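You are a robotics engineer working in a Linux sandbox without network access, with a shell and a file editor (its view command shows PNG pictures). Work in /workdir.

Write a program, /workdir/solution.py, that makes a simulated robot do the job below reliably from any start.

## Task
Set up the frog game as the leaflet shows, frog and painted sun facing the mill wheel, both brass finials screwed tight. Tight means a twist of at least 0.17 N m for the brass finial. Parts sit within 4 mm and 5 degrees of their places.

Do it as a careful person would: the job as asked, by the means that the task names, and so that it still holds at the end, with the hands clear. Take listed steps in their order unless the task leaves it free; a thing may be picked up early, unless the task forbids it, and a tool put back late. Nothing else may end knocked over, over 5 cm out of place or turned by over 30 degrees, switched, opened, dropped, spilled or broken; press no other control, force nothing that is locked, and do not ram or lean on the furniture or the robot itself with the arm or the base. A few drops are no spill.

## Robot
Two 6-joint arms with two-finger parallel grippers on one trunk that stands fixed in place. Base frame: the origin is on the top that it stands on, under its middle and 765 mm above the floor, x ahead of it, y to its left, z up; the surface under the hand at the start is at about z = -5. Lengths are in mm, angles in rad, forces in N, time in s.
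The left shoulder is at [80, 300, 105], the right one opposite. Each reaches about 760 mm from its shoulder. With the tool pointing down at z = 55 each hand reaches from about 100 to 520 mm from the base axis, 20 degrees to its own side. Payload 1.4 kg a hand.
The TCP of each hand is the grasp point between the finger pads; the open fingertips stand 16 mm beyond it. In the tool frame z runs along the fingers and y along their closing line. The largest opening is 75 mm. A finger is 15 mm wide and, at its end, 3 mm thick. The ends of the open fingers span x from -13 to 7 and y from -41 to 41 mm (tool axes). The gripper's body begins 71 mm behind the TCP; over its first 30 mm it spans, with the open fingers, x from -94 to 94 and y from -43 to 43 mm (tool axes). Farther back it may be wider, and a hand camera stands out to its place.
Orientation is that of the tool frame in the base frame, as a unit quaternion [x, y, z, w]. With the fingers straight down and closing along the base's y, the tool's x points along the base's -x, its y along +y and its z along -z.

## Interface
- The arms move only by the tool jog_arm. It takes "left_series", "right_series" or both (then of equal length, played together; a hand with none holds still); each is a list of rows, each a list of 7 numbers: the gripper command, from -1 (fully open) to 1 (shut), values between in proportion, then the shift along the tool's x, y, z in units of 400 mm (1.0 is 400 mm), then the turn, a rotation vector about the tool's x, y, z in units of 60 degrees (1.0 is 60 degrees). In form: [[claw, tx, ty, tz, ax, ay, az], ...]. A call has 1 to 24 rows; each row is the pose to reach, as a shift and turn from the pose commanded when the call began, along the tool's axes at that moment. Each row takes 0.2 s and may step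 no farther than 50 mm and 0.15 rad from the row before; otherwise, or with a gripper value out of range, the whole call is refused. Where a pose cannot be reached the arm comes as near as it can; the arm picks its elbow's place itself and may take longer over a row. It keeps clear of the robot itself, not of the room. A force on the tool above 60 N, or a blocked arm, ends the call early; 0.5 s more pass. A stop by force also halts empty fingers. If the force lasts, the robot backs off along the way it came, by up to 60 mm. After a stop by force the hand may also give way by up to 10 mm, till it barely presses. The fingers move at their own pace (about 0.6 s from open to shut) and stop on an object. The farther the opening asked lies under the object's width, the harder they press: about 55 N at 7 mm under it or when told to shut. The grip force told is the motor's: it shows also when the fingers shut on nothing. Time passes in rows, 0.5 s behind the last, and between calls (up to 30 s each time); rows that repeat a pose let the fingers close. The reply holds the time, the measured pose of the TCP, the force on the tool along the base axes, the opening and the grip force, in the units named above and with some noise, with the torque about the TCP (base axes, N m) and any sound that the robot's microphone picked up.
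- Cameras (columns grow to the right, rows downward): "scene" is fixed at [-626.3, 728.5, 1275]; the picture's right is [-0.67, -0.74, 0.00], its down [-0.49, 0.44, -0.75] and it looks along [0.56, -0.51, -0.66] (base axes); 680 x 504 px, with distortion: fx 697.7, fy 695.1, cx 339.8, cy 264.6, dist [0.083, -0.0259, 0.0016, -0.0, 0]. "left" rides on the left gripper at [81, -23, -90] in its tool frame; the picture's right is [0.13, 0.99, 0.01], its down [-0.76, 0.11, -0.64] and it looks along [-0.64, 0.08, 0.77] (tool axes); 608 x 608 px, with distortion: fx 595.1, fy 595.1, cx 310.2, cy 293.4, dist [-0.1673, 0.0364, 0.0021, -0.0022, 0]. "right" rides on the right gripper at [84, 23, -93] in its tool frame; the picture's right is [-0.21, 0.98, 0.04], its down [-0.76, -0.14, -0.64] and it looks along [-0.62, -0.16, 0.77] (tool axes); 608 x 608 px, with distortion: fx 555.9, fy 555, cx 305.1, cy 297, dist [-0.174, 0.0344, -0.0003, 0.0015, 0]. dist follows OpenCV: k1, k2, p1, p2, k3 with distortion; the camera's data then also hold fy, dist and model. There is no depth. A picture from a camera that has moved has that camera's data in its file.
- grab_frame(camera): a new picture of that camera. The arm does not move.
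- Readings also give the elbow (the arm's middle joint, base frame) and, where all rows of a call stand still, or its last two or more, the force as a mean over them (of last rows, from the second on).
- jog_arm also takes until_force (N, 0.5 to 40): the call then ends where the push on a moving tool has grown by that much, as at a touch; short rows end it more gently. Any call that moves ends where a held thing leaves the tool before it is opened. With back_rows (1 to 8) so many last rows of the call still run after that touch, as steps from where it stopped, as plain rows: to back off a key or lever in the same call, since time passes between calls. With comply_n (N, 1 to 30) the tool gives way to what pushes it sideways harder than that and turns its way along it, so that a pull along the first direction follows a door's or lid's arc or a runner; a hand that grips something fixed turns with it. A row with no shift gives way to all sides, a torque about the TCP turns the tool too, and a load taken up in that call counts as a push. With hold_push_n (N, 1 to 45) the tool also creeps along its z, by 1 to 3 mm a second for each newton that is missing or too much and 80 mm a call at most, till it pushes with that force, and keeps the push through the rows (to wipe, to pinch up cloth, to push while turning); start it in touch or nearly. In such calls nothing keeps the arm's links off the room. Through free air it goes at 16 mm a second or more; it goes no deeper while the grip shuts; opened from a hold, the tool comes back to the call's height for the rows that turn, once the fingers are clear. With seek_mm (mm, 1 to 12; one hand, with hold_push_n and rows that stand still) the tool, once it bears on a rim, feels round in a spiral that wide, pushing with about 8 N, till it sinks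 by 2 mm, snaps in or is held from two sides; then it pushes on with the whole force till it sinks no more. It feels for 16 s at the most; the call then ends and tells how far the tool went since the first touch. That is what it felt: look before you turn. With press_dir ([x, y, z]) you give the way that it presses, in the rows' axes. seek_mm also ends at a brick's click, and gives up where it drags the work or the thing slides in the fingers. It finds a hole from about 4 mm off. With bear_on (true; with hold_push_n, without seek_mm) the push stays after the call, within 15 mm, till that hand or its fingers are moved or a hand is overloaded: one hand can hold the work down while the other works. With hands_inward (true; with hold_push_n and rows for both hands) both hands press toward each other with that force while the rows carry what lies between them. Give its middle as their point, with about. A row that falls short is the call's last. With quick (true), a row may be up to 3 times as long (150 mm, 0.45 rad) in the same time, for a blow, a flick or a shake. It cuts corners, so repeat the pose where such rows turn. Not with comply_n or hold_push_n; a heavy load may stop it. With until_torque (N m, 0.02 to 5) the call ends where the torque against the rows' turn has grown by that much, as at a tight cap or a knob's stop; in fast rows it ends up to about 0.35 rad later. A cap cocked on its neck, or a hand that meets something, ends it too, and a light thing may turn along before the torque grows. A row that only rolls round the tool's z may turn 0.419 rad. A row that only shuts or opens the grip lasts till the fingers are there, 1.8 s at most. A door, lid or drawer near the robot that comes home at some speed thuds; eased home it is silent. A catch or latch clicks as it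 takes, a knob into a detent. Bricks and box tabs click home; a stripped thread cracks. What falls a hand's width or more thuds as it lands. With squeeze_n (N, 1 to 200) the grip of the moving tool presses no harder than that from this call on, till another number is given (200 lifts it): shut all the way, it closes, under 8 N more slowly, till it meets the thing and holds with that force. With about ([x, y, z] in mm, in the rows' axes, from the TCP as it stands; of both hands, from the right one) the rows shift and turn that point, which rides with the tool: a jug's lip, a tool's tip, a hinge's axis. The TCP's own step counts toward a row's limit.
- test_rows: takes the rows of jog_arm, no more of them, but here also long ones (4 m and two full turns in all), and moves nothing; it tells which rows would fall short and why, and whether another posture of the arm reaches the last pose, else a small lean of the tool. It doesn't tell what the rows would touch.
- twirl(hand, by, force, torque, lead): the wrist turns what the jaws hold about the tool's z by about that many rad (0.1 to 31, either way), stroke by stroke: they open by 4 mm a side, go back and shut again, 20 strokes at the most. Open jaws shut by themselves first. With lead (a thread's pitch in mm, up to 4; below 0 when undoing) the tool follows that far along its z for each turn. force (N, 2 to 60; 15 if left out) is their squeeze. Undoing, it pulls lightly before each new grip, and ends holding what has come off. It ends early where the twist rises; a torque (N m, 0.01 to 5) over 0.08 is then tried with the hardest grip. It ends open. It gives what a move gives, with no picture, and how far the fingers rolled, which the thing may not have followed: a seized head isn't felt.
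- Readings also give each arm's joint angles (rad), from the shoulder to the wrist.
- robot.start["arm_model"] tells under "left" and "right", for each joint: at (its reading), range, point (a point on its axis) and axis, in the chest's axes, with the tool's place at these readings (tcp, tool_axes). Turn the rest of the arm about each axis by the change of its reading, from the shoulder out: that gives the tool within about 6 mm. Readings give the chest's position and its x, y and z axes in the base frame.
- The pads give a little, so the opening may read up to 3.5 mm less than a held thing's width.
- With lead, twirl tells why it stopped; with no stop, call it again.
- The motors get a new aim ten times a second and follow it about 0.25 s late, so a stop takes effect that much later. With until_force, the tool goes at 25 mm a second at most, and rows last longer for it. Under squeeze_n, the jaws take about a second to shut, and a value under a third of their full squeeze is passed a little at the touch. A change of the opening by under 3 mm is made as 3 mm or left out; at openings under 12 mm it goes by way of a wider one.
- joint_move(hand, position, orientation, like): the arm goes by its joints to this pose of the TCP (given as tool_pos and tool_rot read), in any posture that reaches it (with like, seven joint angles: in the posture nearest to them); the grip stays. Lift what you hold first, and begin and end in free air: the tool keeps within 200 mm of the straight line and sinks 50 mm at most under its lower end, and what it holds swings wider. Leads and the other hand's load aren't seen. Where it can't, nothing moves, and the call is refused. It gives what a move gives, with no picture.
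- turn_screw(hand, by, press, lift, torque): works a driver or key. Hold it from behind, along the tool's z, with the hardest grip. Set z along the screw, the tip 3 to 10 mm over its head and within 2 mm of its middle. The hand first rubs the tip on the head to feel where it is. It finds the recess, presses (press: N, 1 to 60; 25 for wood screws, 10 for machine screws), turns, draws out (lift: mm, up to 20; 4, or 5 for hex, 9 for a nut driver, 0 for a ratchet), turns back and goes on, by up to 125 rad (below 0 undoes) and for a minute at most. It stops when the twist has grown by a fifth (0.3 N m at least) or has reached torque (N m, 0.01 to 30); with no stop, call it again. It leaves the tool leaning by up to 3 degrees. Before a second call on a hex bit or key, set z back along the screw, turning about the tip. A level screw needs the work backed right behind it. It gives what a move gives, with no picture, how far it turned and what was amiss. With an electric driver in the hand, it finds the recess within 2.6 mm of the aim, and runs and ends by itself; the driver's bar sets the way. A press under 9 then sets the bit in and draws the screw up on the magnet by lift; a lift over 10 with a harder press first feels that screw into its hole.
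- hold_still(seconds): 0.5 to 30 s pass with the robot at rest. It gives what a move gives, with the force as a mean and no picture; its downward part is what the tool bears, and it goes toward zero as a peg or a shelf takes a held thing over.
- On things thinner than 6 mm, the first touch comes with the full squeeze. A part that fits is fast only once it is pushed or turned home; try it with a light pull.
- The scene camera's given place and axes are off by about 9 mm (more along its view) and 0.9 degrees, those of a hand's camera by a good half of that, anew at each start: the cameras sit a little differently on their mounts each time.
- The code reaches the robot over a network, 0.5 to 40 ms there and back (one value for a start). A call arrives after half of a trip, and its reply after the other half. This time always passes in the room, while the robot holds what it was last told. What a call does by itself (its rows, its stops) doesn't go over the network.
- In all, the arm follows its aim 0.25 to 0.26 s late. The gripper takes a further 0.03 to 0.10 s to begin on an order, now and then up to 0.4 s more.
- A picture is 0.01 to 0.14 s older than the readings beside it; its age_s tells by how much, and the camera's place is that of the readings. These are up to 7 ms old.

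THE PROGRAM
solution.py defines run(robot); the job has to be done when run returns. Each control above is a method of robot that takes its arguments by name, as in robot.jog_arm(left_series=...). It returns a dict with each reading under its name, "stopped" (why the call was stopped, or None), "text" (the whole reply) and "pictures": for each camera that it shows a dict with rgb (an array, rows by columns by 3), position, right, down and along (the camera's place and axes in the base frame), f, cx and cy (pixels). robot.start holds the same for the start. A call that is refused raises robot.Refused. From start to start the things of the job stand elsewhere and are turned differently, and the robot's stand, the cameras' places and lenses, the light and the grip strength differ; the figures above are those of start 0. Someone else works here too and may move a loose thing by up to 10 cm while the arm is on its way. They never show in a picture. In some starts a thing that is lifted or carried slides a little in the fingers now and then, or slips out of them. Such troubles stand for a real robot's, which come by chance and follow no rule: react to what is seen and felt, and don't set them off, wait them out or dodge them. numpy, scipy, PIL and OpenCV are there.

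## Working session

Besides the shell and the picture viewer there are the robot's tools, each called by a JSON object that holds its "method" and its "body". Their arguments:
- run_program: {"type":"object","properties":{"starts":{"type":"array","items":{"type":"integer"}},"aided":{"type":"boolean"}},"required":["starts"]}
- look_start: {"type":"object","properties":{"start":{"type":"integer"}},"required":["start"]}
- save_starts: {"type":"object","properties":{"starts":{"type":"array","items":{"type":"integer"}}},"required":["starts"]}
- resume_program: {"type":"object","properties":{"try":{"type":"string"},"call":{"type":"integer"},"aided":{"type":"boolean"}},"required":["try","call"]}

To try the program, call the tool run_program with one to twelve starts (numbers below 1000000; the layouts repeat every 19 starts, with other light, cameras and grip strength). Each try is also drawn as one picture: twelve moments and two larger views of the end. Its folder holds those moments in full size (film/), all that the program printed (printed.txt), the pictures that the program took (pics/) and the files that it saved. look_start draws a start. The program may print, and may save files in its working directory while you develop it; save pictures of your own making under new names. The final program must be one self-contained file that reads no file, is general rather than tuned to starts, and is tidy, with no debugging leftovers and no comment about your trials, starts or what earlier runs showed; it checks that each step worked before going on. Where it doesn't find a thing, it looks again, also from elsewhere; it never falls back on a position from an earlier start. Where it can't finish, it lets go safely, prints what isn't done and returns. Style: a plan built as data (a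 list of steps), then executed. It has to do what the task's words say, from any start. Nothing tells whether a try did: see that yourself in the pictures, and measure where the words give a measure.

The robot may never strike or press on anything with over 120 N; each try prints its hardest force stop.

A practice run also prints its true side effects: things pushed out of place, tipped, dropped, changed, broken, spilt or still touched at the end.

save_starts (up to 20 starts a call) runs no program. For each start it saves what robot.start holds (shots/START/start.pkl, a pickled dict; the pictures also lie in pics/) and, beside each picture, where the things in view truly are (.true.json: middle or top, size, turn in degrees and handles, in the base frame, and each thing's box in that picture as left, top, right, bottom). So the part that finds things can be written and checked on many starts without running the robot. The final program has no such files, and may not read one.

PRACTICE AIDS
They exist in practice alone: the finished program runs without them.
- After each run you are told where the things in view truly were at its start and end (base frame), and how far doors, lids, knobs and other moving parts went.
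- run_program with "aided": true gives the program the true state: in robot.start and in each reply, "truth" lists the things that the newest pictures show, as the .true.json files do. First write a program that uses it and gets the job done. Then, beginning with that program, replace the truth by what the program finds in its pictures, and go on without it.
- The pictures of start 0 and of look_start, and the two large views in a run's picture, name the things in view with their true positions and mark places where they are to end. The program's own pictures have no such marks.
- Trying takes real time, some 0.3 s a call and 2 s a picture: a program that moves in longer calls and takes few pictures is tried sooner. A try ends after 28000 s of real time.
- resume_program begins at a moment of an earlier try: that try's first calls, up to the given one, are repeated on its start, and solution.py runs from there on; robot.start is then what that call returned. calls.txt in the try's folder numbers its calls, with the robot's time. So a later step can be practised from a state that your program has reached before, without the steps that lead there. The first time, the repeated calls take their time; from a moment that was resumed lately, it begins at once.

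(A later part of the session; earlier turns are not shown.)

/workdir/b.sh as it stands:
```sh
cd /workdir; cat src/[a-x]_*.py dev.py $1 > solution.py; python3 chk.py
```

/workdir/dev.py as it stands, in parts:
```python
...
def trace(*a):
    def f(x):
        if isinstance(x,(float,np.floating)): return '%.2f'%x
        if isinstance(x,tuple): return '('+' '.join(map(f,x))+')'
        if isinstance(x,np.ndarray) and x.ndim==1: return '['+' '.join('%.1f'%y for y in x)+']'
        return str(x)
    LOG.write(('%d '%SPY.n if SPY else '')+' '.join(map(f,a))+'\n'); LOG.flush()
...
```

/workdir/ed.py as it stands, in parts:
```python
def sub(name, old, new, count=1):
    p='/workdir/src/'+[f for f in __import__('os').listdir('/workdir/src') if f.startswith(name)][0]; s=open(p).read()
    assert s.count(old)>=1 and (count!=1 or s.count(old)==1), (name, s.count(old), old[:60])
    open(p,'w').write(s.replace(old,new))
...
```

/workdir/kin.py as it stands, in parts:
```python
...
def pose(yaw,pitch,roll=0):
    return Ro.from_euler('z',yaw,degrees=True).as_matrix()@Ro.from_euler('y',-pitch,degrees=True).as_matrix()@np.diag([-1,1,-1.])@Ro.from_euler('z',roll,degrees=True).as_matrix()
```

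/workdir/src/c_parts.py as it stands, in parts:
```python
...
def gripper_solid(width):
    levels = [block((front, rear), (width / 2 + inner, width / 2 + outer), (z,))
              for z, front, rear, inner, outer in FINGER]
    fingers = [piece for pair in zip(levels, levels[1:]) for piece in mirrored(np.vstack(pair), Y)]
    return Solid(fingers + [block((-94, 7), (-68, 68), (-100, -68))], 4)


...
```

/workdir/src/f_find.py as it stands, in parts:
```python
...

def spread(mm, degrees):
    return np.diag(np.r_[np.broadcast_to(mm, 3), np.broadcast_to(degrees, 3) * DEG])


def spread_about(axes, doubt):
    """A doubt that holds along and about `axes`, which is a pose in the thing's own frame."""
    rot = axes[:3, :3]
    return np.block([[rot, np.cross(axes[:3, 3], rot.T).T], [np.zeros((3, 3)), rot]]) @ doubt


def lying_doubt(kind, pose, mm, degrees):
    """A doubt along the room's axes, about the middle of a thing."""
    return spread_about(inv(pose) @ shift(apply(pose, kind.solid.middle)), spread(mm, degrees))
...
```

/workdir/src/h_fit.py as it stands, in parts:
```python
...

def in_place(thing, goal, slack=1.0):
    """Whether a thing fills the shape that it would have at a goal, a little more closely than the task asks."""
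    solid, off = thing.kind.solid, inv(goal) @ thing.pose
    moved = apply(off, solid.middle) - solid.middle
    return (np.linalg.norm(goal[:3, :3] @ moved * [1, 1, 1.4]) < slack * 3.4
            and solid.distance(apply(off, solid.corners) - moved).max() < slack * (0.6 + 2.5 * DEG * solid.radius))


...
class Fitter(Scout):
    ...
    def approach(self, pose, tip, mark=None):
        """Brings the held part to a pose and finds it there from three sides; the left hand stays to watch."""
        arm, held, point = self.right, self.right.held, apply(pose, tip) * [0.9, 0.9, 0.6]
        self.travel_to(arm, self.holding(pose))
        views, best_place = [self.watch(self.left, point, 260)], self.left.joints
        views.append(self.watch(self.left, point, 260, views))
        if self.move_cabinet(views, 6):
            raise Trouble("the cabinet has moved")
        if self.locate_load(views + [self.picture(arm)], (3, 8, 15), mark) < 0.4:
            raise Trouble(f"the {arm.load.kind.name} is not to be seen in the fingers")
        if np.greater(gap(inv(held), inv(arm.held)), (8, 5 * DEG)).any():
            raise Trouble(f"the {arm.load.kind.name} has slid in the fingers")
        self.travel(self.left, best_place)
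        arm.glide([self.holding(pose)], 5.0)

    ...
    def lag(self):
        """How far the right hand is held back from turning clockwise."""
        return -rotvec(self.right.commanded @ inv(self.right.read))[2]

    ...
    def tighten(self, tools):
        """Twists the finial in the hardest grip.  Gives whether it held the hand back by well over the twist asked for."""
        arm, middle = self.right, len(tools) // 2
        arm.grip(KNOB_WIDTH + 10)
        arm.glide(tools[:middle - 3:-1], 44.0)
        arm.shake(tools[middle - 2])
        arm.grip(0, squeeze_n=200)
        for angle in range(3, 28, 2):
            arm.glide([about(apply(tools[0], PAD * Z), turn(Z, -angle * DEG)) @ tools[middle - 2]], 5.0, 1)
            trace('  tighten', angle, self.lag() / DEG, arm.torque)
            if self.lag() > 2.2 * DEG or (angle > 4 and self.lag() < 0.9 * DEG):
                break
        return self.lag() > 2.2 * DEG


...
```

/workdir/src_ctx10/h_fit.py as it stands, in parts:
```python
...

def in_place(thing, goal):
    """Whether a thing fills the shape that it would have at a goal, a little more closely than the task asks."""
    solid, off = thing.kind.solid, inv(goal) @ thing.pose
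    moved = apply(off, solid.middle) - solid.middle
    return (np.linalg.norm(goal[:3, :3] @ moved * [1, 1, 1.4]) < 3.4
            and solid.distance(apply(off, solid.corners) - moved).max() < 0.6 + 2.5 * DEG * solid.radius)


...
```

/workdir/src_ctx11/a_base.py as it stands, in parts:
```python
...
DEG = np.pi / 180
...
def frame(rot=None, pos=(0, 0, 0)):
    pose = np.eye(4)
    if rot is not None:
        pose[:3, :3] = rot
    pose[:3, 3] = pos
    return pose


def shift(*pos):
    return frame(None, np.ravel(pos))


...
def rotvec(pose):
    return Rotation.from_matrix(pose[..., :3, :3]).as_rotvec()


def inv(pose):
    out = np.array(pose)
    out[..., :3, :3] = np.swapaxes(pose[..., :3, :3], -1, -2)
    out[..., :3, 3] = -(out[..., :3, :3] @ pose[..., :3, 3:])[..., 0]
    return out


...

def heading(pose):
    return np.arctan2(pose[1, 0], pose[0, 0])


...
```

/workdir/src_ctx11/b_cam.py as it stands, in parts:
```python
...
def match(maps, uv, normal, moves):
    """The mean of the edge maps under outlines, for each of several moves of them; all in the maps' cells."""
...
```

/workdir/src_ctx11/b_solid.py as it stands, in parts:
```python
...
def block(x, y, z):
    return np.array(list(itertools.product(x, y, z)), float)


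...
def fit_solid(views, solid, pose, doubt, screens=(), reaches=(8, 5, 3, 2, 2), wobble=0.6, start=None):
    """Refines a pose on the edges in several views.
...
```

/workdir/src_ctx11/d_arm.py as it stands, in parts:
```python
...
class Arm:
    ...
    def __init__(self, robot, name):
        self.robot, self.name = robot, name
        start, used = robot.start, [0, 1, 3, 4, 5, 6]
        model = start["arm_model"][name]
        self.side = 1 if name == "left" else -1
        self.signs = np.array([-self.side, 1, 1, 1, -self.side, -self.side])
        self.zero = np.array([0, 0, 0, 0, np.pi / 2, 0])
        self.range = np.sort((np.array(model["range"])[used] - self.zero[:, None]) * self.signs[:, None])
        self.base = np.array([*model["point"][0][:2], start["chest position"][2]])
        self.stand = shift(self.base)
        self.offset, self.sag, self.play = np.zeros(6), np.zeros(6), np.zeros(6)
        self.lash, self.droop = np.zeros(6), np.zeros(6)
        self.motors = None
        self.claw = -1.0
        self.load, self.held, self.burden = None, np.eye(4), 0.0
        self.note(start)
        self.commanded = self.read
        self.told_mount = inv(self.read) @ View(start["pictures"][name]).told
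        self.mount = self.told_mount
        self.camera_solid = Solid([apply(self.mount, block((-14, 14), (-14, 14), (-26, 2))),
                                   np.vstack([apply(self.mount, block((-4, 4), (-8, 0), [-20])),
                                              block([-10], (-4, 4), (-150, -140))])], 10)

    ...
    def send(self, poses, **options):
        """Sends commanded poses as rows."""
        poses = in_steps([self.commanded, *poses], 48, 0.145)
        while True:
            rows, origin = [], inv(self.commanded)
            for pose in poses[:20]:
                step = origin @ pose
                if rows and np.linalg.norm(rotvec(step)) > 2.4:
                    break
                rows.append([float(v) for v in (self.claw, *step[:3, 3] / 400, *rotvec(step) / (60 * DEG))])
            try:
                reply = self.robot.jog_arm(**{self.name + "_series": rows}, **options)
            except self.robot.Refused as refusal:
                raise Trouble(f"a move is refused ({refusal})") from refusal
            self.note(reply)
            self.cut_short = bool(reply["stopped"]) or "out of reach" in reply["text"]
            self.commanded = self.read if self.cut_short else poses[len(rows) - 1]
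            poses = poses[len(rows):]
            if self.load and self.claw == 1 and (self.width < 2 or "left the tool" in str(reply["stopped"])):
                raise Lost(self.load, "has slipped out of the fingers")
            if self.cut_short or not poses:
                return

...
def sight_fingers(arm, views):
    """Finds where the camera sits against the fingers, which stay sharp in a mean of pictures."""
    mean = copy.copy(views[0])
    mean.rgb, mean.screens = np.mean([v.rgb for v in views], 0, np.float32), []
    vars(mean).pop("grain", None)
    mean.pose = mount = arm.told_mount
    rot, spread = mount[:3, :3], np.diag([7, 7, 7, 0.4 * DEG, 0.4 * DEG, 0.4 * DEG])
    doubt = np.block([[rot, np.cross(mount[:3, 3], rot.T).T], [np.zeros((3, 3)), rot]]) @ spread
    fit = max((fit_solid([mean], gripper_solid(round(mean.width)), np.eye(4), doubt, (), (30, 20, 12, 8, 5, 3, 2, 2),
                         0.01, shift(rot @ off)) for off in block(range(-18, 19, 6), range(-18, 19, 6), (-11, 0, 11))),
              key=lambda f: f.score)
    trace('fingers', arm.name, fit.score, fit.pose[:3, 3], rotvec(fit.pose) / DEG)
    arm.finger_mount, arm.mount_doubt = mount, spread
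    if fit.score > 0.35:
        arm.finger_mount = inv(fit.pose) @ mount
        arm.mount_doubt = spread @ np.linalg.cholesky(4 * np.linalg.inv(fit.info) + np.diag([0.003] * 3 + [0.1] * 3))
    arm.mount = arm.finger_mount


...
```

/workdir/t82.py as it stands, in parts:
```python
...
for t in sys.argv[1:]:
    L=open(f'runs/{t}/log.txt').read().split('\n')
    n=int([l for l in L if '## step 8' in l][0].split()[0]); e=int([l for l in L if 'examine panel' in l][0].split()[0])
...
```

```bash
cd /workdir && cat src/b_cam.py src/b_solid.py; cat chk.py
```

```text
# ---------------------------------------------------------------- pictures

SLANTS, MAP_BORDER = 12, 52


class View:
    """One picture with its lens and the best known pose of its camera."""

    def __init__(self, picture, arm=None):
        self.rgb = np.asarray(picture["rgb"])
        self.size = np.array(self.rgb.shape[1::-1])
        self.focal = np.array([picture["f"], picture.get("fy", picture["f"])])
        self.centre = np.array([picture["cx"], picture["cy"]])
        self.dist = np.array(picture.get("dist", np.zeros(5)), float)
        axes = np.array([picture["right"], picture["down"], picture["along"]]).T
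        self.told = frame(Rotation.from_matrix(axes).as_matrix(), picture["position"])
        self.pose = self.told
        self.arm = arm
        self.joints = self.lash = None
        self.width = 75.0
        self.on_cabinet = None
        self.screens = []

    @property
    @functools.lru_cache(2)
    def image(self):
        return cv2.GaussianBlur(self.rgb.astype(np.float32) / 255, (0, 0), 0.8)

    @property
    @functools.lru_cache(7)
    def tones(self):
        """Brightness and two hues, on scales on which light and shade count little."""
        mix = np.array([[0.33, 0.33, 0.33], [0.7, -0.7, 0], [0.35, 0.35, -0.7]], np.float32)
        return cv2.transform(np.log(self.image + 0.12), mix)

    def grain(self):
        """The slope of the tones that noise alone gives."""
        return 0.004 + float(np.median(np.linalg.norm(self.tones[::4, 2:] - self.tones[::4, :-2], axis=2))) / 2

    def open_map(self, screens=()):
        """0 where a gripper or one of the (solid, pose, margin) in `screens` fills the picture, else 1."""
        uv = np.stack(np.meshgrid(*[np.arange(3, n, 6) for n in self.size]), -1)
        eye = self.pose[:3, 3]
        points, clear = eye + 900 * self.rays(uv), np.ones(uv.shape[:2], np.float32)
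        for solid, pose, margin in [*self.screens, *screens]:
            clear.flat[solid.hides(apply(inv(pose), points), apply(inv(pose), eye), margin)] = 0
        return cv2.resize(cv2.erode(clear, np.ones((3, 3))), self.size)

    def edge_maps(self, scale, clear=1.0):
        """For each of several directions, how much an edge across it speaks for an outline there.

        The maps count in hundredths, have one cell for `scale` pixels, and a border of MAP_BORDER cells.
        """
        du, dv = (cv2.Sobel(self.tones, cv2.CV_32F, *order, scale=1 / 8) for order in ((1, 0), (0, 1)))
        uu, uv, vv = (cv2.transform(product, np.ones((1, 3))) for product in (du * du, du * dv, dv * dv))
        slopes = [np.sqrt(np.abs(c * c * uu + 2 * c * s * uv + s * s * vv))
                  for c, s in np.float32([(np.cos(a), np.sin(a)) for a in np.arange(SLANTS) * np.pi / SLANTS])]
        maps = []
        for across, along in zip(slopes, slopes[SLANTS // 2:] + slopes[:SLANTS // 2]):
            crest = across / (cv2.dilate(across, np.ones((3, 3))) + 1e-6)
            edge = np.clip((across - 1.5 * along - self.grain) / (2.5 * self.grain), 0, 1) * crest * crest
            edge = cv2.GaussianBlur(cv2.dilate(edge, np.ones((scale | 1,) * 2)), (0, 0), 0.6 * scale)
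            maps.append(edge[::scale, ::scale])
        chance = 0.1 + 0.8 * cv2.GaussianBlur(np.mean(maps, 0), (0, 0), 4)
        maps = (maps - chance) * np.broadcast_to(np.float32(clear), uu.shape)[::scale, ::scale]
        return np.pad(np.rint(100 * maps).astype(np.int8), [(0, 0), (MAP_BORDER,) * 2, (MAP_BORDER,) * 2])

    def pixels(self, local):
        """Pixels of points given in the camera's frame."""
        depth = np.maximum(local[..., 2], 1e-3)
        x, y = local[..., 0] / depth, local[..., 1] / depth
        k1, k2, p1, p2, k3 = self.dist
        r = np.minimum(x * x + y * y, 1.2)
        g = 1 + r * (k1 + r * (k2 + r * k3))
        x, y = np.clip(x, -30, 30), np.clip(y, -30, 30)
        bent = np.stack([x * g + 2 * p1 * x * y + p2 * (r + 2 * x * x),
                         y * g + p1 * (r + 2 * y * y) + 2 * p2 * x * y], -1)
        return bent * self.focal + self.centre

    def project(self, points):
        return self.pixels(apply(inv(self.pose), points))

    def inside(self, uv, border=3):
        return (uv > border).all(-1) & (uv < self.size - 1 - border).all(-1)

    def rays(self, uv):
        lens = np.array([[self.focal[0], 0, self.centre[0]], [0, self.focal[1], self.centre[1]], [0, 0, 1]])
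        flat = cv2.undistortPointsIter(np.array(uv, float).reshape(-1, 1, 2), lens, self.dist,
                                       None, None, (3, 30, 1e-8)).reshape(-1, 2)
        return np.c_[flat, np.ones(len(flat))] @ self.pose[:3, :3].T

    def on_level(self, uv, z):
        rays = self.rays(uv)
        return self.pose[:3, 3] + rays * ((z - self.pose[2, 3]) / np.minimum(rays[:, 2], -1e-3))[:, None]


def sample(image, uv, border=cv2.BORDER_REPLICATE):
    flat = uv.reshape(-1, uv.shape[-2], 2).astype(np.float32)
    out = cv2.remap(image, flat[..., 0], flat[..., 1], cv2.INTER_LINEAR, borderMode=border)
    return out.reshape(uv.shape[:-1] + image.shape[2:])


def slants(normal):
    return np.rint(np.arctan2(normal[..., 1], normal[..., 0]) * SLANTS / np.pi).astype(int) % SLANTS


def match(maps, uv, normal, moves):
    """The mean of the edge maps under outlines, for each of several moves of them; all in the maps' cells."""
    span = min(int(np.abs(moves).max()) + 1, MAP_BORDER // 2 - 1)
    windows = np.lib.stride_tricks.sliding_window_view(maps, (2 * span + 1,) * 2, (1, 2))
    corner = np.clip(np.rint(uv).astype(int) + MAP_BORDER - span, 0, np.array(windows.shape[2:0:-1]) - 1)
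    du, dv = np.rint(moves.T + span).astype(int).clip(0, 2 * span)
    return windows[slants(normal), corner[..., 1], corner[..., 0]].mean(-3, np.float32)[..., dv, du] / 100


def pixel_normals(view, local, along, outward):
    """Pixels of edge points, and the edges' normals in the picture, turned toward `outward`."""
    uv = view.pixels(local)
    step = view.pixels(local + 0.1 * along) - uv
    normal = unit(np.c_[step[:, 1], -step[:, 0]])
    side = ((view.pixels(local + 0.1 * outward) - uv) * normal).sum(1)
    return uv, normal * np.where(side < 0, -1, 1)[:, None]


def pose_jacobian(view, local, normal):
    """How far the pixels move along `normal` with a small twist in the camera's frame."""
    uv = view.pixels(local)
    grad = np.stack([((view.pixels(local + 0.01 * e) - uv) * normal).sum(1) for e in np.eye(3)], 1) / 0.01
    return np.c_[grad, np.cross(local, grad)]


def peak(strength, offsets, weight):
    """The strongest weighted peak of each row: its offset, to a fraction of a pixel, and height."""
    inner = strength[:, 1:-1]
    tops = (inner >= strength[:, :-2]) & (inner >= strength[:, 2:])
    i = (inner * tops * weight[..., 1:-1]).argmax(1) + 1
    rows = np.arange(len(i))
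    a, b, c = strength[rows, i - 1], strength[rows, i], strength[rows, i + 1]
    fine = np.clip(0.5 * (a - c) / (a - 2 * b + c - 1e-9), -1, 1) * (offsets[1] - offsets[0])
    return offsets[i] + fine, b * tops[rows, i - 1], i


# ---------------------------------------------------------------- the cabinet

CABINET_HALF = (127.0, 142.0)
CABINET_HEIGHT = 62.0
RINGS = [(-85, -80), (-85, 0), (-85, 80), (-10, -80), (-10, 80), (65, -80), (65, 0), (65, 80)]


def cabinet_edges():
    """Points on the edges of the top, their outward normals and their kind."""
    rows = []

    def circle(x, y, r, z, count, kind):
        for a in np.arange(count) * 2 * np.pi / count:
            rows.append((x + r * np.cos(a), y + r * np.sin(a), z, np.cos(a), np.sin(a), 0, kind))

    def oblong(x, y, a, b, count, kind):
        for side, u in itertools.product((-1, 1), (np.arange(count) + 0.5) / count * 1.6 - 0.8):
            rows.append((x + u * a, y + side * b, 0, 0, side, 0, kind))
            rows.append((x + side * a, y + u * b, 0, side, 0, 0, kind))

    for x, y in RINGS:
        circle(x, y, 19.3, 0, 28, 1)
        circle(x, y, 16.7, 0.35, 28, 2)
    oblong(0, 0, 12.05, 8.1, 7, 0)
    for side in (-1, 1):
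        oblong(-85, 27 * side, 5.1, 4.1, 4, 0)
        oblong(-30, 125 * side, 15.85, 3.35, 6, 0)
        oblong(110, 125 * side, 8.05, 8.05, 6, 0)
        for y in (56, 104):
            circle(-85, y * side, 3.2, 0, 10, 0)
    oblong(0, 0, *CABINET_HALF, 40, 3)
    rows = np.array(rows, float)
    return rows[:, :3], rows[:, 3:6], rows[:, 6].astype(int)


CABINET_EDGES = cabinet_edges()


def fit_cabinet(view, seen, reaches, doubt, bare):
    """Refines `seen`, the cabinet's pose in the camera's frame, on the `bare` edges of its top.

    The camera may be off by `doubt` (mm, rad).  Gives the pose, the count of edge points
    that agree and the count in view.
    """
    points, outward, kind = CABINET_EDGES
    prior, first, off = np.diag(np.repeat(doubt, 3) ** -2.0), seen, np.zeros(6)
    for reach in reaches:
        local = apply(seen, points)
        uv, normal = pixel_normals(view, local, np.cross(Z, outward) @ seen[:3, :3].T, outward @ seen[:3, :3].T)
        shown = view.inside(uv) & (local[:, 2] > 30) & bare
        offsets = np.arange(-reach - 1, reach + 1.01, 0.5)
        line = sample(view.image, uv[:, None] + offsets[None, :, None] * normal[:, None])
        step, level = line[:, 2:] - line[:, :-2], line[:, 1:-1].mean(2) + 0.15
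        strength = np.choose(kind[:, None], [step[..., 1], 0.6 * step[..., 1] - step[..., 0], step[..., 0],
                                             np.linalg.norm(step, axis=2)]).clip(0)
        found, height, i = peak(strength, offsets[1:-1], np.exp(-0.8 * (offsets[1:-1] / reach) ** 2))
        trust = np.clip(height / level[np.arange(len(i)), i] / 0.08, 0, 1) ** 2 * shown
        target = uv + found[:, None] * normal
        for _ in range(3):
            local = apply(seen, points)
            miss = ((view.pixels(local) - target) * normal).sum(1) * shown
            jac = pose_jacobian(view, local, normal) * shown[:, None]
            weight = trust / (1 + (4 * miss / reach) ** 2) * 2 / reach
            off = off - np.linalg.solve((jac.T * weight) @ jac + prior, (jac.T * weight) @ miss + prior @ off)
            seen = twist(off) @ first
    return seen, (trust * (np.abs(miss) < 0.9)).sum(), shown.sum()


def green_patch(view, level):
    """The middle of the green patch that is most like the cabinet's top, or None."""
    grid = np.stack(np.meshgrid(np.arange(100, 700, 4.0), np.arange(-600, 300, 4.0), [level]), -1)[:, :, 0]
    r, g, b = np.moveaxis(sample(view.image, view.project(grid), cv2.BORDER_CONSTANT), -1, 0)
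    green = np.clip((g - np.maximum(r, b)) / (g + 0.05) / 0.06, 0, 1)
    share = cv2.GaussianBlur(cv2.blur(green, (64, 71), borderType=cv2.BORDER_CONSTANT), (0, 0), 3)
    return grid.reshape(-1, 3)[share.argmax()] if share.max() > 0.1 else None


def guess_cabinet(view, seen, span=230):
    """Poses of the cabinet that fit the dark score holes, given only a rough pose `seen`."""
    ticks = np.arange(-span, span, 1.0)
    local = apply(seen, np.stack([*np.meshgrid(ticks, ticks), np.zeros((len(ticks),) * 2)], -1))
    uv = view.pixels(local)
    uv[local[..., 2] < 40] = -9
    flat = np.log(sample(view.image[..., 1], uv, cv2.BORDER_CONSTANT) + 0.06)
    soft = cv2.GaussianBlur(flat, (0, 0), 3)
    around = np.sort([np.roll(soft, (int(25 * np.sin(a)), int(25 * np.cos(a))), (0, 1))
                      for a in np.arange(12) * np.pi / 6], 0)
    dark = around[2] - cv2.GaussianBlur(flat, (0, 0), 5)
    spots = np.argwhere((dark == cv2.dilate(dark, np.ones((31, 31)))) & (dark > 0.2))
    spots = spots[np.argsort(-dark[tuple(spots.T)])[:12]]
    holes = spots[:, 1] - span + 1j * (spots[:, 0] - span)
    model = np.array([x + 1j * y for x, y in RINGS])
    matches = set()
    for (i, j), (a, b) in itertools.product(itertools.combinations(range(len(holes)), 2),
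                                            itertools.permutations(range(len(model)), 2)):
        ratio = (holes[i] - holes[j]) / (model[a] - model[b])
        if abs(np.log(ratio)) < 0.4:
            apart = np.abs((ratio * (model - model[a]) + holes[i])[:, None] - holes)
            matches.add(tuple((m, apart[m].argmin()) for m in range(len(model)) if apart[m].min() < 18))
    guesses = []
    for match in sorted(matches, key=lambda m: (-len(m), m))[:8]:
        points = np.array([(*RINGS[m], 0) for m, _ in match])
        target = np.array([uv[tuple(spots[h])] for _, h in match])

        def misses(v):
            return np.r_[(view.pixels(apply(seen @ twist(v), points)) - target).ravel() / 2, v[:3] / 60, v[3:] / 0.1]

        guesses.append(seen @ twist(least_squares(misses, np.zeros(6)).x))
    return guesses



# ---------------------------------------------------------------- shapes

def block(x, y, z):
    return np.array(list(itertools.product(x, y, z)), float)


def tiers(*levels):
    """Oblongs (half length, half width, height) around the z axis."""
    return np.vstack([block((-a, a), (-b, b), (z,)) for a, b, z in levels])


def lathe(*levels, sides=24):
    """Circles (radius, height) around the z axis."""
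    a = np.arange(sides) * 2 * np.pi / sides
    return np.vstack([np.c_[r * np.cos(a), r * np.sin(a), np.full(sides, z)] for r, z in levels])


def egg(centre, radii, pitch=0.0):
    ball = lathe(*[(np.sin(a), np.cos(a)) for a in (np.arange(7) + 0.5) * np.pi / 7], sides=14) * 1.015
    return apply(shift(centre) @ turn(Y, pitch), ball * radii)


def slab(outline, low, high):
    """An outline in x and z, drawn out along y."""
    return np.array([(x, y, z) for x, z in outline for y in (low, high)], float)


def mirrored(piece, axis):
    return [piece, piece * (1 - 2 * axis)]


class Solid:
    """A union of convex pieces, each given by its corners, with points along its edges."""

    def __init__(self, pieces, step=2.0):
        self.pieces = pieces
        self.corners = np.vstack(pieces)
        planes, edges, first = [], [], 0
        for piece in pieces:
            hull = ConvexHull(piece)
            planes.append(np.unique(hull.equations.round(4) + 0.0, axis=0))
            for i, k in itertools.product(range(len(hull.simplices)), range(3)):
                j = hull.neighbors[i, k]
                if j > i and hull.equations[i, :3] @ hull.equations[j, :3] < 0.9999:
                    a, b = first + np.delete(hull.simplices[i], k)
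                    length = np.linalg.norm(self.corners[a] - self.corners[b])
                    count = int(length / step + 0.5) or 1
                    edges += [(a, b, (n + 0.5) / count, length / count, *hull.equations[i, :3], *hull.equations[j, :3])
                              for n in range(count)]
            first += len(piece)
        self.planes = np.vstack(planes).astype(np.float32)
        self.starts = np.cumsum([0] + [len(p) for p in planes[:-1]])
        edges = np.array(edges)
        a, b = self.corners[edges[:, 0].astype(int)], self.corners[edges[:, 1].astype(int)]
        points, one, two = a + edges[:, 2:3] * (b - a), edges[:, 4:7], edges[:, 7:10]
        bare = np.all([self.distance(points + 0.1 * unit(way)) > 0.01
                       for way in (one + two, one - 0.4 * two, two - 0.4 * one)], 0)
        self.points, self.along, self.length = points[bare], unit(b - a)[bare], edges[bare, 3]
        self.one, self.two = one[bare], two[bare]
        self.sharp = (self.one * self.two).sum(1) < 0.75
        self.edges = edges[bare]
        self.middle = (self.corners.min(0) + self.corners.max(0)) / 2
        self.radius = np.linalg.norm(self.corners - self.middle, axis=1).max()

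    def distance(self, points):
        """No more than the distance of points from the surface; below 0 inside."""
        height = points.astype(np.float32) @ self.planes[:, :3].T + self.planes[:, 3]
        return np.maximum.reduceat(height, self.starts, -1).min(-1)

    def hides(self, points, eye, margin=-0.15):
        """Whether the solid, grown by `margin`, lies between points and an eye."""
        way = unit(eye - points)
        ahead = ((self.middle - points) * way).sum(1).clip(0)
        near = np.linalg.norm(points + ahead[:, None] * way - self.middle, axis=1) < self.radius + 2 * abs(margin)
        hidden = np.zeros(len(points), bool)
        if near.any():
            height = points[near].astype(np.float32) @ self.planes[:, :3].T + self.planes[:, 3] - np.float32(margin)
            slope = way[near].astype(np.float32) @ self.planes[:, :3].T
            cut = -height / np.where(np.abs(slope) < 1e-6, 1e-6, slope)
            entry = np.maximum.reduceat(np.where(slope < -1e-6, cut, 0), self.starts, 1)
            leave = np.minimum.reduceat(np.where(slope < -1e-6, np.inf, cut), self.starts, 1)
            within = entry < np.linalg.norm(eye - points[near], axis=1)[:, None]
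            hidden[near] = ((leave > np.maximum(entry, 0)) & within).any(1)
        return hidden

    def outline(self, eye):
        """The edge points that show from an eye, and which of them lie on a rim."""
        way = eye - self.points
        one, two = (way * self.one).sum(1) > 0, (way * self.two).sum(1) > 0
        shown = np.flatnonzero((one != two) | (one & self.sharp))
        shown = shown[~self.hides(self.points[shown], eye)]
        return shown, (one != two)[shown]

    @functools.cache
    def sketch(self, side):
        """A fixed number of edge points, spread evenly over the outline that shows from one side."""
        side = unit(np.array(side))
        shown, rim = self.outline(self.middle + (250 + 3 * self.radius) * side)
        total = np.cumsum(self.length[shown] * np.linalg.norm(np.cross(self.along[shown], side), axis=1) * (0.5 + rim))
        return shown[np.searchsorted(total, (np.arange(48) + 0.5) / 48 * total[-1])]


def edge_profiles(view, uv, normal, offsets):
    """How sharply the colour changes across edge points, at offsets along their normals."""
    line = uv[:, None] + np.r_[offsets[0] - 0.7, offsets, offsets[-1] + 0.7][None, :, None] * normal[:, None]
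    aside = 1.5 * normal[:, None, ::-1] * [1, -1]
    colour = sum(sample(view.tones, line + k * aside) for k in (-1, 0, 1)) / 3
    return np.linalg.norm(colour[:, 2:] - colour[:, :-2], axis=2) / 1.4


def shown_edges(view, solid, pose, screens):
    """The solid's edge points that a view shows past the (solid, pose, margin) in `screens`."""
    eye = view.pose[:3, 3]
    index, rim = solid.outline(apply(inv(pose), eye))
    seen = inv(view.pose) @ pose
    local = apply(seen, solid.points[index])
    keep = view.inside(view.pixels(local), 6) & (local[:, 2] > 20)
    for other, placed, margin in screens:
        back = inv(placed)
        keep[keep] = ~other.hides(apply(back @ pose, solid.points[index[keep]]), apply(back, eye), margin)
    index, rim, local = index[keep], rim[keep], local[keep]
    along = solid.along[index] @ seen[:3, :3].T
    uv, normal = pixel_normals(view, local, along, (solid.one + solid.two)[index] @ seen[:3, :3].T)
    weight = solid.length[index] * np.linalg.norm(np.cross(along, unit(local)), axis=1) * np.where(rim, 1.0, 0.5)
    return index, uv, normal, weight


@dataclass
class Fit:
    pose: np.ndarray
    score: float
    shown: float
    info: np.ndarray = None
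    slips: np.ndarray = None

    @property
    def weight(self):
        """The score, marked down where little of the outline showed."""
        return self.score * self.shown / (self.shown + 40)


def fit_solid(views, solid, pose, doubt, screens=(), reaches=(8, 5, 3, 2, 2), wobble=0.6, start=None):
    """Refines a pose on the edges in several views.

    `doubt` is a 6 x 6 matrix whose columns are the twists by which `pose` may be off, and
    each view may be off sideways by `wobble` mm.  The score is the share of the outline
    that the pictures bear out; `shown` is the outline's length in all views.
    """
    count = len(views)
    free, slips = np.zeros(6), np.zeros((count, 2))
    if start is not None:
        step = inv(pose) @ start
        free = np.linalg.lstsq(doubt, np.r_[step[:3, 3], rotvec(step)], rcond=1e-6)[0]
    scales = np.multiply(wobble, [v.focal[0] / np.linalg.norm(v.pose[:3, 3] - pose[:3, 3]) for v in views])
    for reach in reaches:
        placed, rows = pose @ twist(doubt @ free), []
        offsets = np.arange(-np.ceil(reach / 0.7) - 1, np.ceil(reach / 0.7) + 1.1) * 0.7
        for k, view in enumerate(views):
            index, uv, normal, weight = shown_edges(view, solid, placed, [*screens, *view.screens])
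            if len(index) < 4:
                continue
            strength = edge_profiles(view, uv + scales[k] * slips[k], normal, offsets)
            found, height, _ = peak(strength, offsets, np.exp(-0.9 * (offsets / reach) ** 2) / np.sqrt(strength + 0.02))
            seen = inv(view.pose) @ placed
            grad = pose_jacobian(view, apply(seen, solid.points[index]), normal)[:, :3] @ seen[:3, :3]
            jac = np.zeros((len(index), 6 + 2 * count))
            jac[:, :6] = np.c_[grad, np.cross(solid.points[index], grad)] @ doubt
            jac[:, 6 + 2 * k:8 + 2 * k] = scales[k] * normal
            rows.append((jac, found, weight, np.clip((height - view.grain) / (2 * view.grain), 0, 1)))
        if not rows:
            return Fit(placed, 0.0, 0.0, np.eye(6), slips)
        jac, found, weight, trust = (np.concatenate(r) for r in zip(*rows))
        now, step = np.r_[free, slips.ravel()], np.zeros(6 + 2 * count)
        for _ in range(4):
            pull = weight * trust / (1 + (3 * (jac @ step - found) / reach) ** 2) / reach
            info = (jac.T * pull) @ jac + np.eye(len(now))
            step = np.linalg.solve(info, (jac.T * pull) @ found - now)
        free, slips = free + step[:6], slips + step[6:].reshape(-1, 2)
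    agree = trust * np.exp(-0.5 * ((jac @ step - found) / 0.9) ** 2)
    return Fit(pose @ twist(doubt @ free), (weight * agree).sum() / weight.sum(), weight.sum(), info[:6, :6],
               slips * scales[:, None])


def sweep(view, maps, scale, solid, poses, shifts):
    """How much a view speaks for each of several poses of a solid, each shifted in several ways."""
    seen = inv(view.pose) @ poses
    sides = np.rint(8 * unit(inv(seen)[:, :3, 3] - solid.middle)).astype(int)
    index = np.array([solid.sketch(tuple(side)) for side in sides.tolist()])
    turned = np.swapaxes(seen[:, :3, :3], 1, 2)
    local = solid.points[index] @ turned + seen[:, None, :3, 3]
    middle = local.mean((0, 1))
    moves = view.pixels(middle + shifts @ view.pose[:3, :3]) - view.pixels(middle)
    return match(maps, view.pixels(local) / scale, np.cross(local, solid.along[index] @ turned), moves / scale)


def find_solid(views, solid, poses, span, doubt, screens=(), wobble=0.15):
    """Like fit_solid, for a solid that may lie as far as `span` mm off any of several poses, along each axis."""
    poses, scale = np.reshape(poses, (-1, 4, 4)), int(span / 4) + 1
    shifts = block(*[np.linspace(-span, span, 2 * min(int(2 * span), 8) + 1)] * 3)
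    total = -0.02 * (shifts ** 2).sum(1) / span ** 2 + np.zeros((len(poses), 1))
    for view in views:
        total += sweep(view, view.edge_maps(scale, view.open_map()), scale, solid, poses, shifts)
    starts = [shift(shifts[total[k].argmax()]) @ poses[k] for k in np.argsort(-total.max(1))[:4]]
    reaches = (4 * scale, 3 * scale, 3, 2, 2)
    return max((fit_solid(views, solid, start, doubt, screens, reaches, wobble) for start in starts), key=lambda f: f.weight)
import dis,builtins,runpy,ast,re
src=open('solution.py').read(); g=runpy.run_path('solution.py')
def walk(c):
    for i in dis.get_instructions(c):
        if i.opname=='LOAD_GLOBAL' and i.argval not in g and not hasattr(builtins,i.argval): print('UNDEFINED',i.argval,c.co_name)
    for k in c.co_consts:
        if hasattr(k,'co_code'): walk(k)
walk(compile(src,'s','exec'))
T=ast.parse(src); defined={n.attr for n in ast.walk(T) if isinstance(n,ast.Attribute) and isinstance(n.ctx,ast.Store)}|{n.name for n in ast.walk(T) if isinstance(n,ast.FunctionDef)}|{x.id for c in ast.walk(T) if isinstance(c,ast.ClassDef) for n in c.body if isinstance(n,(ast.AnnAssign,ast.Assign)) for x in ast.walk(n) if isinstance(x,ast.Name)}
for n in ast.walk(T):
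    if isinstance(n,ast.Attribute) and (getattr(n.value,'id',None) or getattr(n.value,'attr',None)) in('self','arm','room','thing','kind','move','view','step','right','left','fit','worker') and n.attr not in defined and n.attr not in('__dict__',): print('ATTR?',n.attr,n.lineno)
```

```bash
cd /workdir && grep -H "slipped" runs/0[3-5]*/log.txt | cut -c1-120 | awk -F: '{print $1, $2}' | sed 's/runs\///; s/\/log.txt//; s/has slipped out of the fingers//' | column -c 200; ls -d runs/04[4-9]* runs/05* | sed 's/runs\///' | tr '\n' ' '; grep -n "\.force\|\.torque\|\.edges\b\|\.slips\|\.cost\b\|\.info\|\.width\b" src/*.py | grep -v "trace(" | grep -v "arm.width\|self.width\|move.width" | cut -c1-150
```

```text
046_start27 046_start28 047_start39 047_start42 047_start43 047_start48 047_start49 047_start50 047_start52 047_start53 047_start55 047_start56 048_start39 049_start39 050_start58 050_start59 050_start60 050_start61 050_start63 050_start64 050_start65 050_start67 050_start70 050_start71 051_start76 051_start80 051_start81 051_start85 051_start87 051_start88 051_start90 051_start91 051_start92 051_start93 051_start94 052_start90 053_start76 053_start80 053_start81 053_start85 053_start87 053_start88 053_start90 053_start92 053_start93 054_start110 054_start113 054_start87 054_start90 054_start95 054_start96 054_start97 054_start98 055_start90 056_start106 056_start114 056_start125 056_start133 056_start87 056_start95 src/b_solid.py:63:        self.edges = edges[bare]
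src/d_arm.py:131:        self.force = np.array(reply[self.name + "_wrist_force"])
src/d_arm.py:132:        self.torque = np.array(reply[self.name + "_ft_torque"])
src/d_arm.py:252:    fit = max((fit_solid([mean], gripper_solid(round(mean.width)), np.eye(4), doubt, (), (30, 20, 12, 8, 5, 3, 2, 2),
src/d_arm.py:259:        arm.mount_doubt = spread @ np.linalg.cholesky(4 * np.linalg.inv(fit.info) + np.diag([0.003] * 3 + [0.1] * 3))
src/e_room.py:57:     for x in range(-2, 3) for z in range(-2, 3) if 0 < abs(x) + abs(z) < 4), key=lambda pick: pick.cost)
src/e_room.py:181:                centres, sizes = arm_balls(other, other.joints, round(other.width), True)
src/e_room.py:241:        centres, sizes = arm_balls(other, other.joints, round(other.width), False)
src/e_room.py:297:            wanted = np.min(costs, 0) > pick.cost + 0.3 if costs else True
src/e_room.py:298:            costs.append(self.grip_costs(arm, thing, thing.pose, [kind.rise], wanted, pick)[0] + pick.cost)
src/g_scout.py:66:                         for solid in (gripper_solid(round(other.width)), other.camera_solid)]bash: column: command not found
```

```bash
cd /workdir && grep -H "slipped" runs/0[3-5]*/log.txt | cut -c1-120 | sed 's/runs\///; s/\/log.txt//; s/has slipped out of the fingers//' | tr '\n' ';'; echo; grep -H "slid in" runs/0[3-5]*/log.txt | sed 's/runs\///; s/\/log.txt//; s/has slid in the fingers//' | tr '\n' ';'; df -h . | tail -1
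```

```text
043_start30:583 LOST the panel ;043_start30:617 LOST the panel ;043_start32:218 LOST the fork ;043_start38:917 LOST the finial ;047_start53:470 LOST the bridge ;050_start64:399 LOST the bridge ;050_start64:499 AGAIN the bridge ;050_start64:499 LOST the bridge ;051_start90:419 AGAIN the wheel ;051_start90:419 LOST the wheel ;051_start92:428 AGAIN the bridge ;051_start92:428 LOST the bridge ;053_start87:307 AGAIN the fork ;053_start87:307 LOST the fork ;
047_start52:377 AGAIN the wheel ;047_start53:284 AGAIN the fork ;047_start53:910 AGAIN the fence ;047_start55:348 AGAIN the wheel ;047_start55:404 AGAIN the bridge ;047_start56:453 AGAIN the bridge ;049_start39:454 AGAIN the wheel ;050_start58:181 AGAIN the frog ;050_start65:416 AGAIN the bridge ;050_start71:220 AGAIN the frog ;051_start76:499 AGAIN the bridge ;051_start81:523 AGAIN the bridge ;051_start93:414 AGAIN the bridge ;053_start81:499 AGAIN the bridge ;053_start87:244 AGAIN the frog ;053_start90:196 AGAIN the frog ;053_start90:228 AGAIN the frog ;053_start92:224 AGAIN the fork ;053_start92:644 AGAIN the bridge ;053_start93:747 AGAIN the bridge ;054_start110:484 AGAIN the bridge ;054_start113:505 AGAIN the bridge ;054_start87:602 AGAIN the panel ;054_start96:184 AGAIN the frog ;054_start96:1099 AGAIN the finial ;054_start96:1109 AGAIN the finial ;/dev/vda        252G   12G   70G  15% /
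```

```bash
cd /workdir && rm -rf src_ctx12 && cp -r src src_ctx12 && cat ed.py && cat > e4.py <<'EOF'
from ed import *
import re,glob
sub('h','def in_place(thing, goal, slack=1.0):','def in_place(thing, goal):')
sub('h','< slack * 3.4','< 3.4')
sub('h','< slack * (0.6 + 2.5 * DEG * solid.radius))','< 0.6 + 2.5 * DEG * solid.radius)')
sub('d','''        self.force = np.array(reply[self.name + "_wrist_force"])
        self.torque = np.array(reply[self.name + "_ft_torque"])
''','')
sub('h',', self.lag() / DEG, arm.torque)',', self.lag() / DEG)')
sub('b_s','        self.edges = edges[bare]\n','')
sub('d','''        self.motors = None
        self.claw = -1.0
''','''        self.read = self.motors = self.width = None
        self.claw, self.cut_short = -1.0, False
''')
sub('d','''        self.mount = self.told_mount
''','''        self.mount = self.finger_mount = self.told_mount
        self.mount_doubt = spread(7, 0.4)
''')
sub('f','''def spread(mm, degrees):
    return np.diag(np.r_[np.broadcast_to(mm, 3), np.broadcast_to(degrees, 3) * DEG])


def spread_about(axes, doubt):
    """A doubt that holds along and about `axes`, which is a pose in the thing's own frame."""
    rot = axes[:3, :3]
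    return np.block([[rot, np.cross(axes[:3, 3], rot.T).T], [np.zeros((3, 3)), rot]]) @ doubt


''','')
sub('a','''def heading(pose):''','''def spread(mm, degrees):
    """A doubt about a pose: a 6 x 6 matrix whose columns are the twists by which it may be off."""
    return np.diag(np.r_[np.broadcast_to(mm, 3), np.broadcast_to(degrees, 3) * DEG])


def spread_about(axes, doubt):
    """A doubt that holds along and about `axes`, which is a pose in the thing's own frame."""
    rot = axes[:3, :3]
    return np.block([[rot, np.cross(axes[:3, 3], rot.T).T], [np.zeros((3, 3)), rot]]) @ doubt


def heading(pose):''')
sub('d','''    mean.pose = mount = arm.told_mount
    rot, spread = mount[:3, :3], np.diag([7, 7, 7, 0.4 * DEG, 0.4 * DEG, 0.4 * DEG])
    doubt = np.block([[rot, np.cross(mount[:3, 3], rot.T).T], [np.zeros((3, 3)), rot]]) @ spread
    fit = max((fit_solid([mean], gripper_solid(round(mean.width)), np.eye(4), doubt, (), (30, 20, 12, 8, 5, 3, 2, 2),
                         0.01, shift(rot @ off)) for off in block(range(-18, 19, 6), range(-18, 19, 6), (-11, 0, 11))),
              key=lambda f: f.score)
    trace('fingers', arm.name, fit.score, fit.pose[:3, 3], rotvec(fit.pose) / DEG)
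    arm.finger_mount, arm.mount_doubt = mount, spread
    if fit.score > 0.35:
        arm.finger_mount = inv(fit.pose) @ mount
        arm.mount_doubt = spread @ np.linalg.cholesky(4 * np.linalg.inv(fit.info) + np.diag([0.003] * 3 + [0.1] * 3))
''','''    mean.pose = mount = arm.told_mount
    gripper, doubt, reaches = gripper_solid(round(mean.width)), spread(7, 0.4), (30, 20, 12, 8, 5, 3, 2, 2)
    starts = [shift(mount[:3, :3] @ off) for off in block(range(-18, 19, 6), range(-18, 19, 6), (-11, 0, 11))]
    fit = max((fit_solid([mean], gripper, np.eye(4), spread_about(mount, doubt), (), reaches, 0.01, start)
               for start in starts), key=lambda f: f.score)
    trace('fingers', arm.name, fit.score, fit.pose[:3, 3], rotvec(fit.pose) / DEG)
    arm.finger_mount, arm.mount_doubt = mount, doubt
    if fit.score > 0.35:
        arm.finger_mount = inv(fit.pose) @ mount
        arm.mount_doubt = doubt @ np.linalg.cholesky(4 * np.linalg.inv(fit.info) + np.diag([0.003] * 3 + [0.1] * 3))
''')
sub('b_s','''    `doubt` is a 6 x 6 matrix whose columns are the twists by which `pose` may be off, and
    each view may be off sideways by `wobble` mm.  The score is the share of the outline
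    that the pictures bear out; `shown` is the outline's length in all views.
''','''    The pose may be off by `doubt`, and each view sideways by `wobble` mm.  The score is the share
    of the outline that the pictures bear out; `shown` is the outline's length in all views.
''')
for f in ('src/g_scout.py','src/h_fit.py'):
    s=open(f).read(); s=re.sub(r"(?<![\w' ])mark\b(?!\()|(?<=[^' ] )mark\b(?!\(|')",'landmark',s); open(f,'w').write(s)
EOF
python3 e4.py; grep -n "mark" src/*.py | cut -c1-150
cat > fin.py <<'EOF'
import glob,re
src=''.join(open(f).read() for f in sorted(glob.glob('src/[a-x]_*.py')))
out=[l for l in src.split('\n') if not re.match(r'\s*(trace|keep_view|keep_fit|mark)\(',l)]
s=re.sub(r'\n+\n# ------',lambda m:'\n\n\n# ------','\n'.join(out)).rstrip('\n')+'\n'
open('final.py','w').write(s)
compile(s,'f','exec'); print(len(s.split('\n')),'lines;',sum(len(l)>120 for l in s.split('\n')),'over 120')
EOF
python3 fin.py; awk 'length>120{print FILENAME":"FNR": "$0}' src/*.py | grep -v "trace("; python3 -m pyflakes final.py 2>&1 | head
```

```text
def sub(name, old, new, count=1):
    p='/workdir/src/'+[f for f in __import__('os').listdir('/workdir/src') if f.startswith(name)][0]; s=open(p).read()
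    assert s.count(old)>=1 and (count!=1 or s.count(old)==1), (name, s.count(old), old[:60])
    open(p,'w').write(s.replace(old,new))
def redef(name, start, new, end=None):
    """replace from the line starting with `start` up to the next def/class/comment-rule at the same or lesser indent"""
    import re,os
    p='/workdir/src/'+[f for f in os.listdir('/workdir/src') if f.startswith(name)][0]; s=open(p).read()
    assert s.count('\n'+start)==1,(name,start,s.count('\n'+start))
    i=s.index('\n'+start)+1; ind=len(start)-len(start.lstrip())
    m=re.compile(r'\n\n+ {0,%d}\S'%ind).search(s,i)
    j=m.start() if m else len(s.rstrip('\n'))
    open(p,'w').write(s[:i]+new.strip('\n')+s[j:])
src/b_solid.py:139:        """The score, marked down where little of the outline showed."""
src/f_find.py:51:    """A fit with its score marked down where the outline leaves a doubt and the colour is not that of the kind."""
src/g_scout.py:220:    def anchor(self, view, landmark=None):
src/g_scout.py:224:        elif landmark:
src/g_scout.py:225:            fit = fit_solid([view], landmark.kind.solid, landmark.pose, lying_doubt(landmark.kind, landmark.pose, 2.5, 0.2),
src/g_scout.py:226:                            self.room.screens(landmark.middle, [landmark]), (16, 11, 7, 4, 3, 2, 2), 0.05)
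src/g_scout.py:227:            trace('    mark', view.arm.name, fit.score, fit.shown, fit.pose[:3, 3] - landmark.pose[:3, 3])
src/g_scout.py:230:            moved = landmark.pose @ inv(fit.pose)
src/h_fit.py:139:    def locate_load(self, views, spans, landmark=None):
src/h_fit.py:146:        wobbles = [0.1 if self.anchor(view, landmark) else 1.5 if view.arm is arm else 6.0 for view in views]
src/h_fit.py:163:    def approach(self, pose, tip, landmark=None):
src/h_fit.py:171:        if self.locate_load(views + [self.picture(arm)], (3, 8, 15), landmark) < 0.4:
src/h_fit.py:178:    def hover(self, pose, tip, landmark=None):
src/h_fit.py:184:            self.locate_load([self.picture(a) for a in self.arms], (1, 8), landmark)
src/h_fit.py:198:    def enter(self, mouth, tip, landmark=None, sunk=3.0, before=0):
src/h_fit.py:203:        self.approach(shift(-before, 0, 10) @ mouth, tip, landmark)
src/h_fit.py:205:            self.hover(shift(0, 0, 6) @ aim, tip, landmark)
src/h_fit.py:269:                mark(self, 'mouths')
src/i_job.py:75:            mark(self, 'held')
2495 lines; 29 over 120
src/b_solid.py:205:     return max((fit_solid(views, solid, start, doubt, screens, reaches, wobble) for start in starts), key=lambda f: f.weight)
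src/c_parts.py:81:             self.rests.append(shift(*-apply(level, self.solid.middle)[:2], (self.solid.corners @ unit(down)).max()) @ level)
src/c_parts.py:102:     grips = (pinches([(x, 0, z) for x in (-4, 2) for z in (7, 10)], Y, 44, -Z, tilts) + pinches([5 * Z], Y, 44, -Z, steep)
src/c_parts.py:108:                        *mirrored(unit(Y + 0.2 * Z), Y), *mirrored(unit(0.54 * Y + 0.23 * Z - X), Y), unit(X + 1.1 * Z), -X],
src/c_parts.py:156:     pillar = np.vstack([block((3.3, 13), (3.3, 13), (0, POST_HEIGHT - 4)), block((4.8, 11.7), (4.8, 11.7), (POST_HEIGHT,))])
src/c_parts.py:188:     return Kind("finial", [[lathe((15, 0), (15, 3)), lathe((7.5, 3), (7.5, 14), sides=16), knob]], grips + end_to_end(0, 32),
src/c_parts.py:208:                          (10, 90, 12, 12, 15.5), (10, 30, 12, 12, 15.5), (50, -33, 12, 4, 24.5), (50, -87, 12, 4, 24.5)]),
src/d_arm.py:154:         return np.stack([np.cross(f[..., :3, k], (point - f[..., 3])[..., :3]) @ force for f, k in hinges], -1) / STIFFNESS
src/e_room.py:125:             np.linalg.norm(pose[:3, 3] - FORK_HOLDERS, axis=1).min() < 16 and pose[2, 2] > 0.95 and abs(pose[0, 0]) < 0.7
src/e_room.py:139:         spots = spots[(far > 110) & (far < 660) & (spots[:, 0] > -60) & (np.hypot(*(spots[:, :2] - centre[:2]).T) < radius)]
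src/e_room.py:169:             return np.concatenate([[]] + [self.clearance(arm, joints[k:k + 1000], width, skip) for k in range(0, len(joints), 1000)])
src/e_room.py:173:         apart[:, radii > 0] = apart[:, radii > 0].clip(None, self.distance(points[:, radii > 0], radii[radii > 0], self.zones))
src/e_room.py:198:             return all(effort(way, end).min() > 0.25 for end in dead_ends) and (self.clearance(arm, way) >= needed).all()
src/e_room.py:209:         around = (start + goal) / 2 + self.random.normal(size=(150, 6)) * [0.4, 0.35, 0.35, 0.4, 0.3, 0.5] - [0, 0.3, 0, 0, 0, 0]
src/e_room.py:291:         return unlucky + self.hand_costs(arm, thing, stages, kind.widths + pick.spare, wanted & (tools[..., 2, 2] < -0.1))
src/e_room.py:308:         spots = spots[(np.abs(apply(inv(cabinet), spots)[:, 1]) < 400) & (spots[:, 0] > 10) & (spots[:, 2] < self.table + 30)]
src/e_room.py:310:         upright = [(pose, b) for pose, b in self.boxes([thing]) if apply(pose, block(*b.T))[:, 2].max() > self.table + 12]
src/f_find.py:147:         fit = fit_solid(views, kind.solid, pose, lying_doubt(kind, pose, mm, degrees), screens, (12, 8, 5, 3, 2, 2), 0.9)
src/f_find.py:201:                 spots = spots[(np.abs(apply(inv(thing.pose), spots)[:, :2]) > thing.kind.bounds[0, 1, :2] + [130, 95]).any(1)]
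src/g_scout.py:128:             fits = [fit_cabinet(view, seen, reaches, (2.5, 0.5 * DEG), edges) for reaches in ((14, 9, 5, 3, 2, 2), (5, 3, 2))]
src/g_scout.py:202:         """Takes the cabinet, with all that is fitted to it, to where the views show it, if that is `least` mm away in all."""
src/g_scout.py:225:             fit = fit_solid([view], landmark.kind.solid, landmark.pose, lying_doubt(landmark.kind, landmark.pose, 2.5, 0.2),
src/h_fit.py:43:         view, doubt, screens = self.picture(arm), spread_about(grip, spread(1.0, 0.6)), self.room.screens(thing.middle, [thing])
src/h_fit.py:92:         """Raises the held part, twisting it to and fro and pulling harder where it sticks.  Gives whether it came free."""
src/h_fit.py:152:             fit = find_solid(views, thing.kind.solid, poses, span, doubt, self.room.screens(thing.middle, [thing]), wobbles)
src/h_fit.py:284:         tools = [about(apply(tool, PAD * Z), turn(along, -twisted * min(1, k / 7))) @ tool for k, tool in enumerate(tools)]
src/h_fit.py:338:                 tools = finial.pose @ shift(KNOB * Z) @ stroke @ [shift(y * Y) for y in np.linspace(*asides, len(stroke))]
src/h_fit.py:354:         """Twists the finial in the hardest grip.  Gives whether it held the hand back by well over the twist asked for."""
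src/i_job.py:35:         stops = [stop for stop in self.room.stops(self.right, thing, thing.rests, 4) if not self.room.by_board(stop[:3, 3])]
python3.13: No module named pyflakes
```

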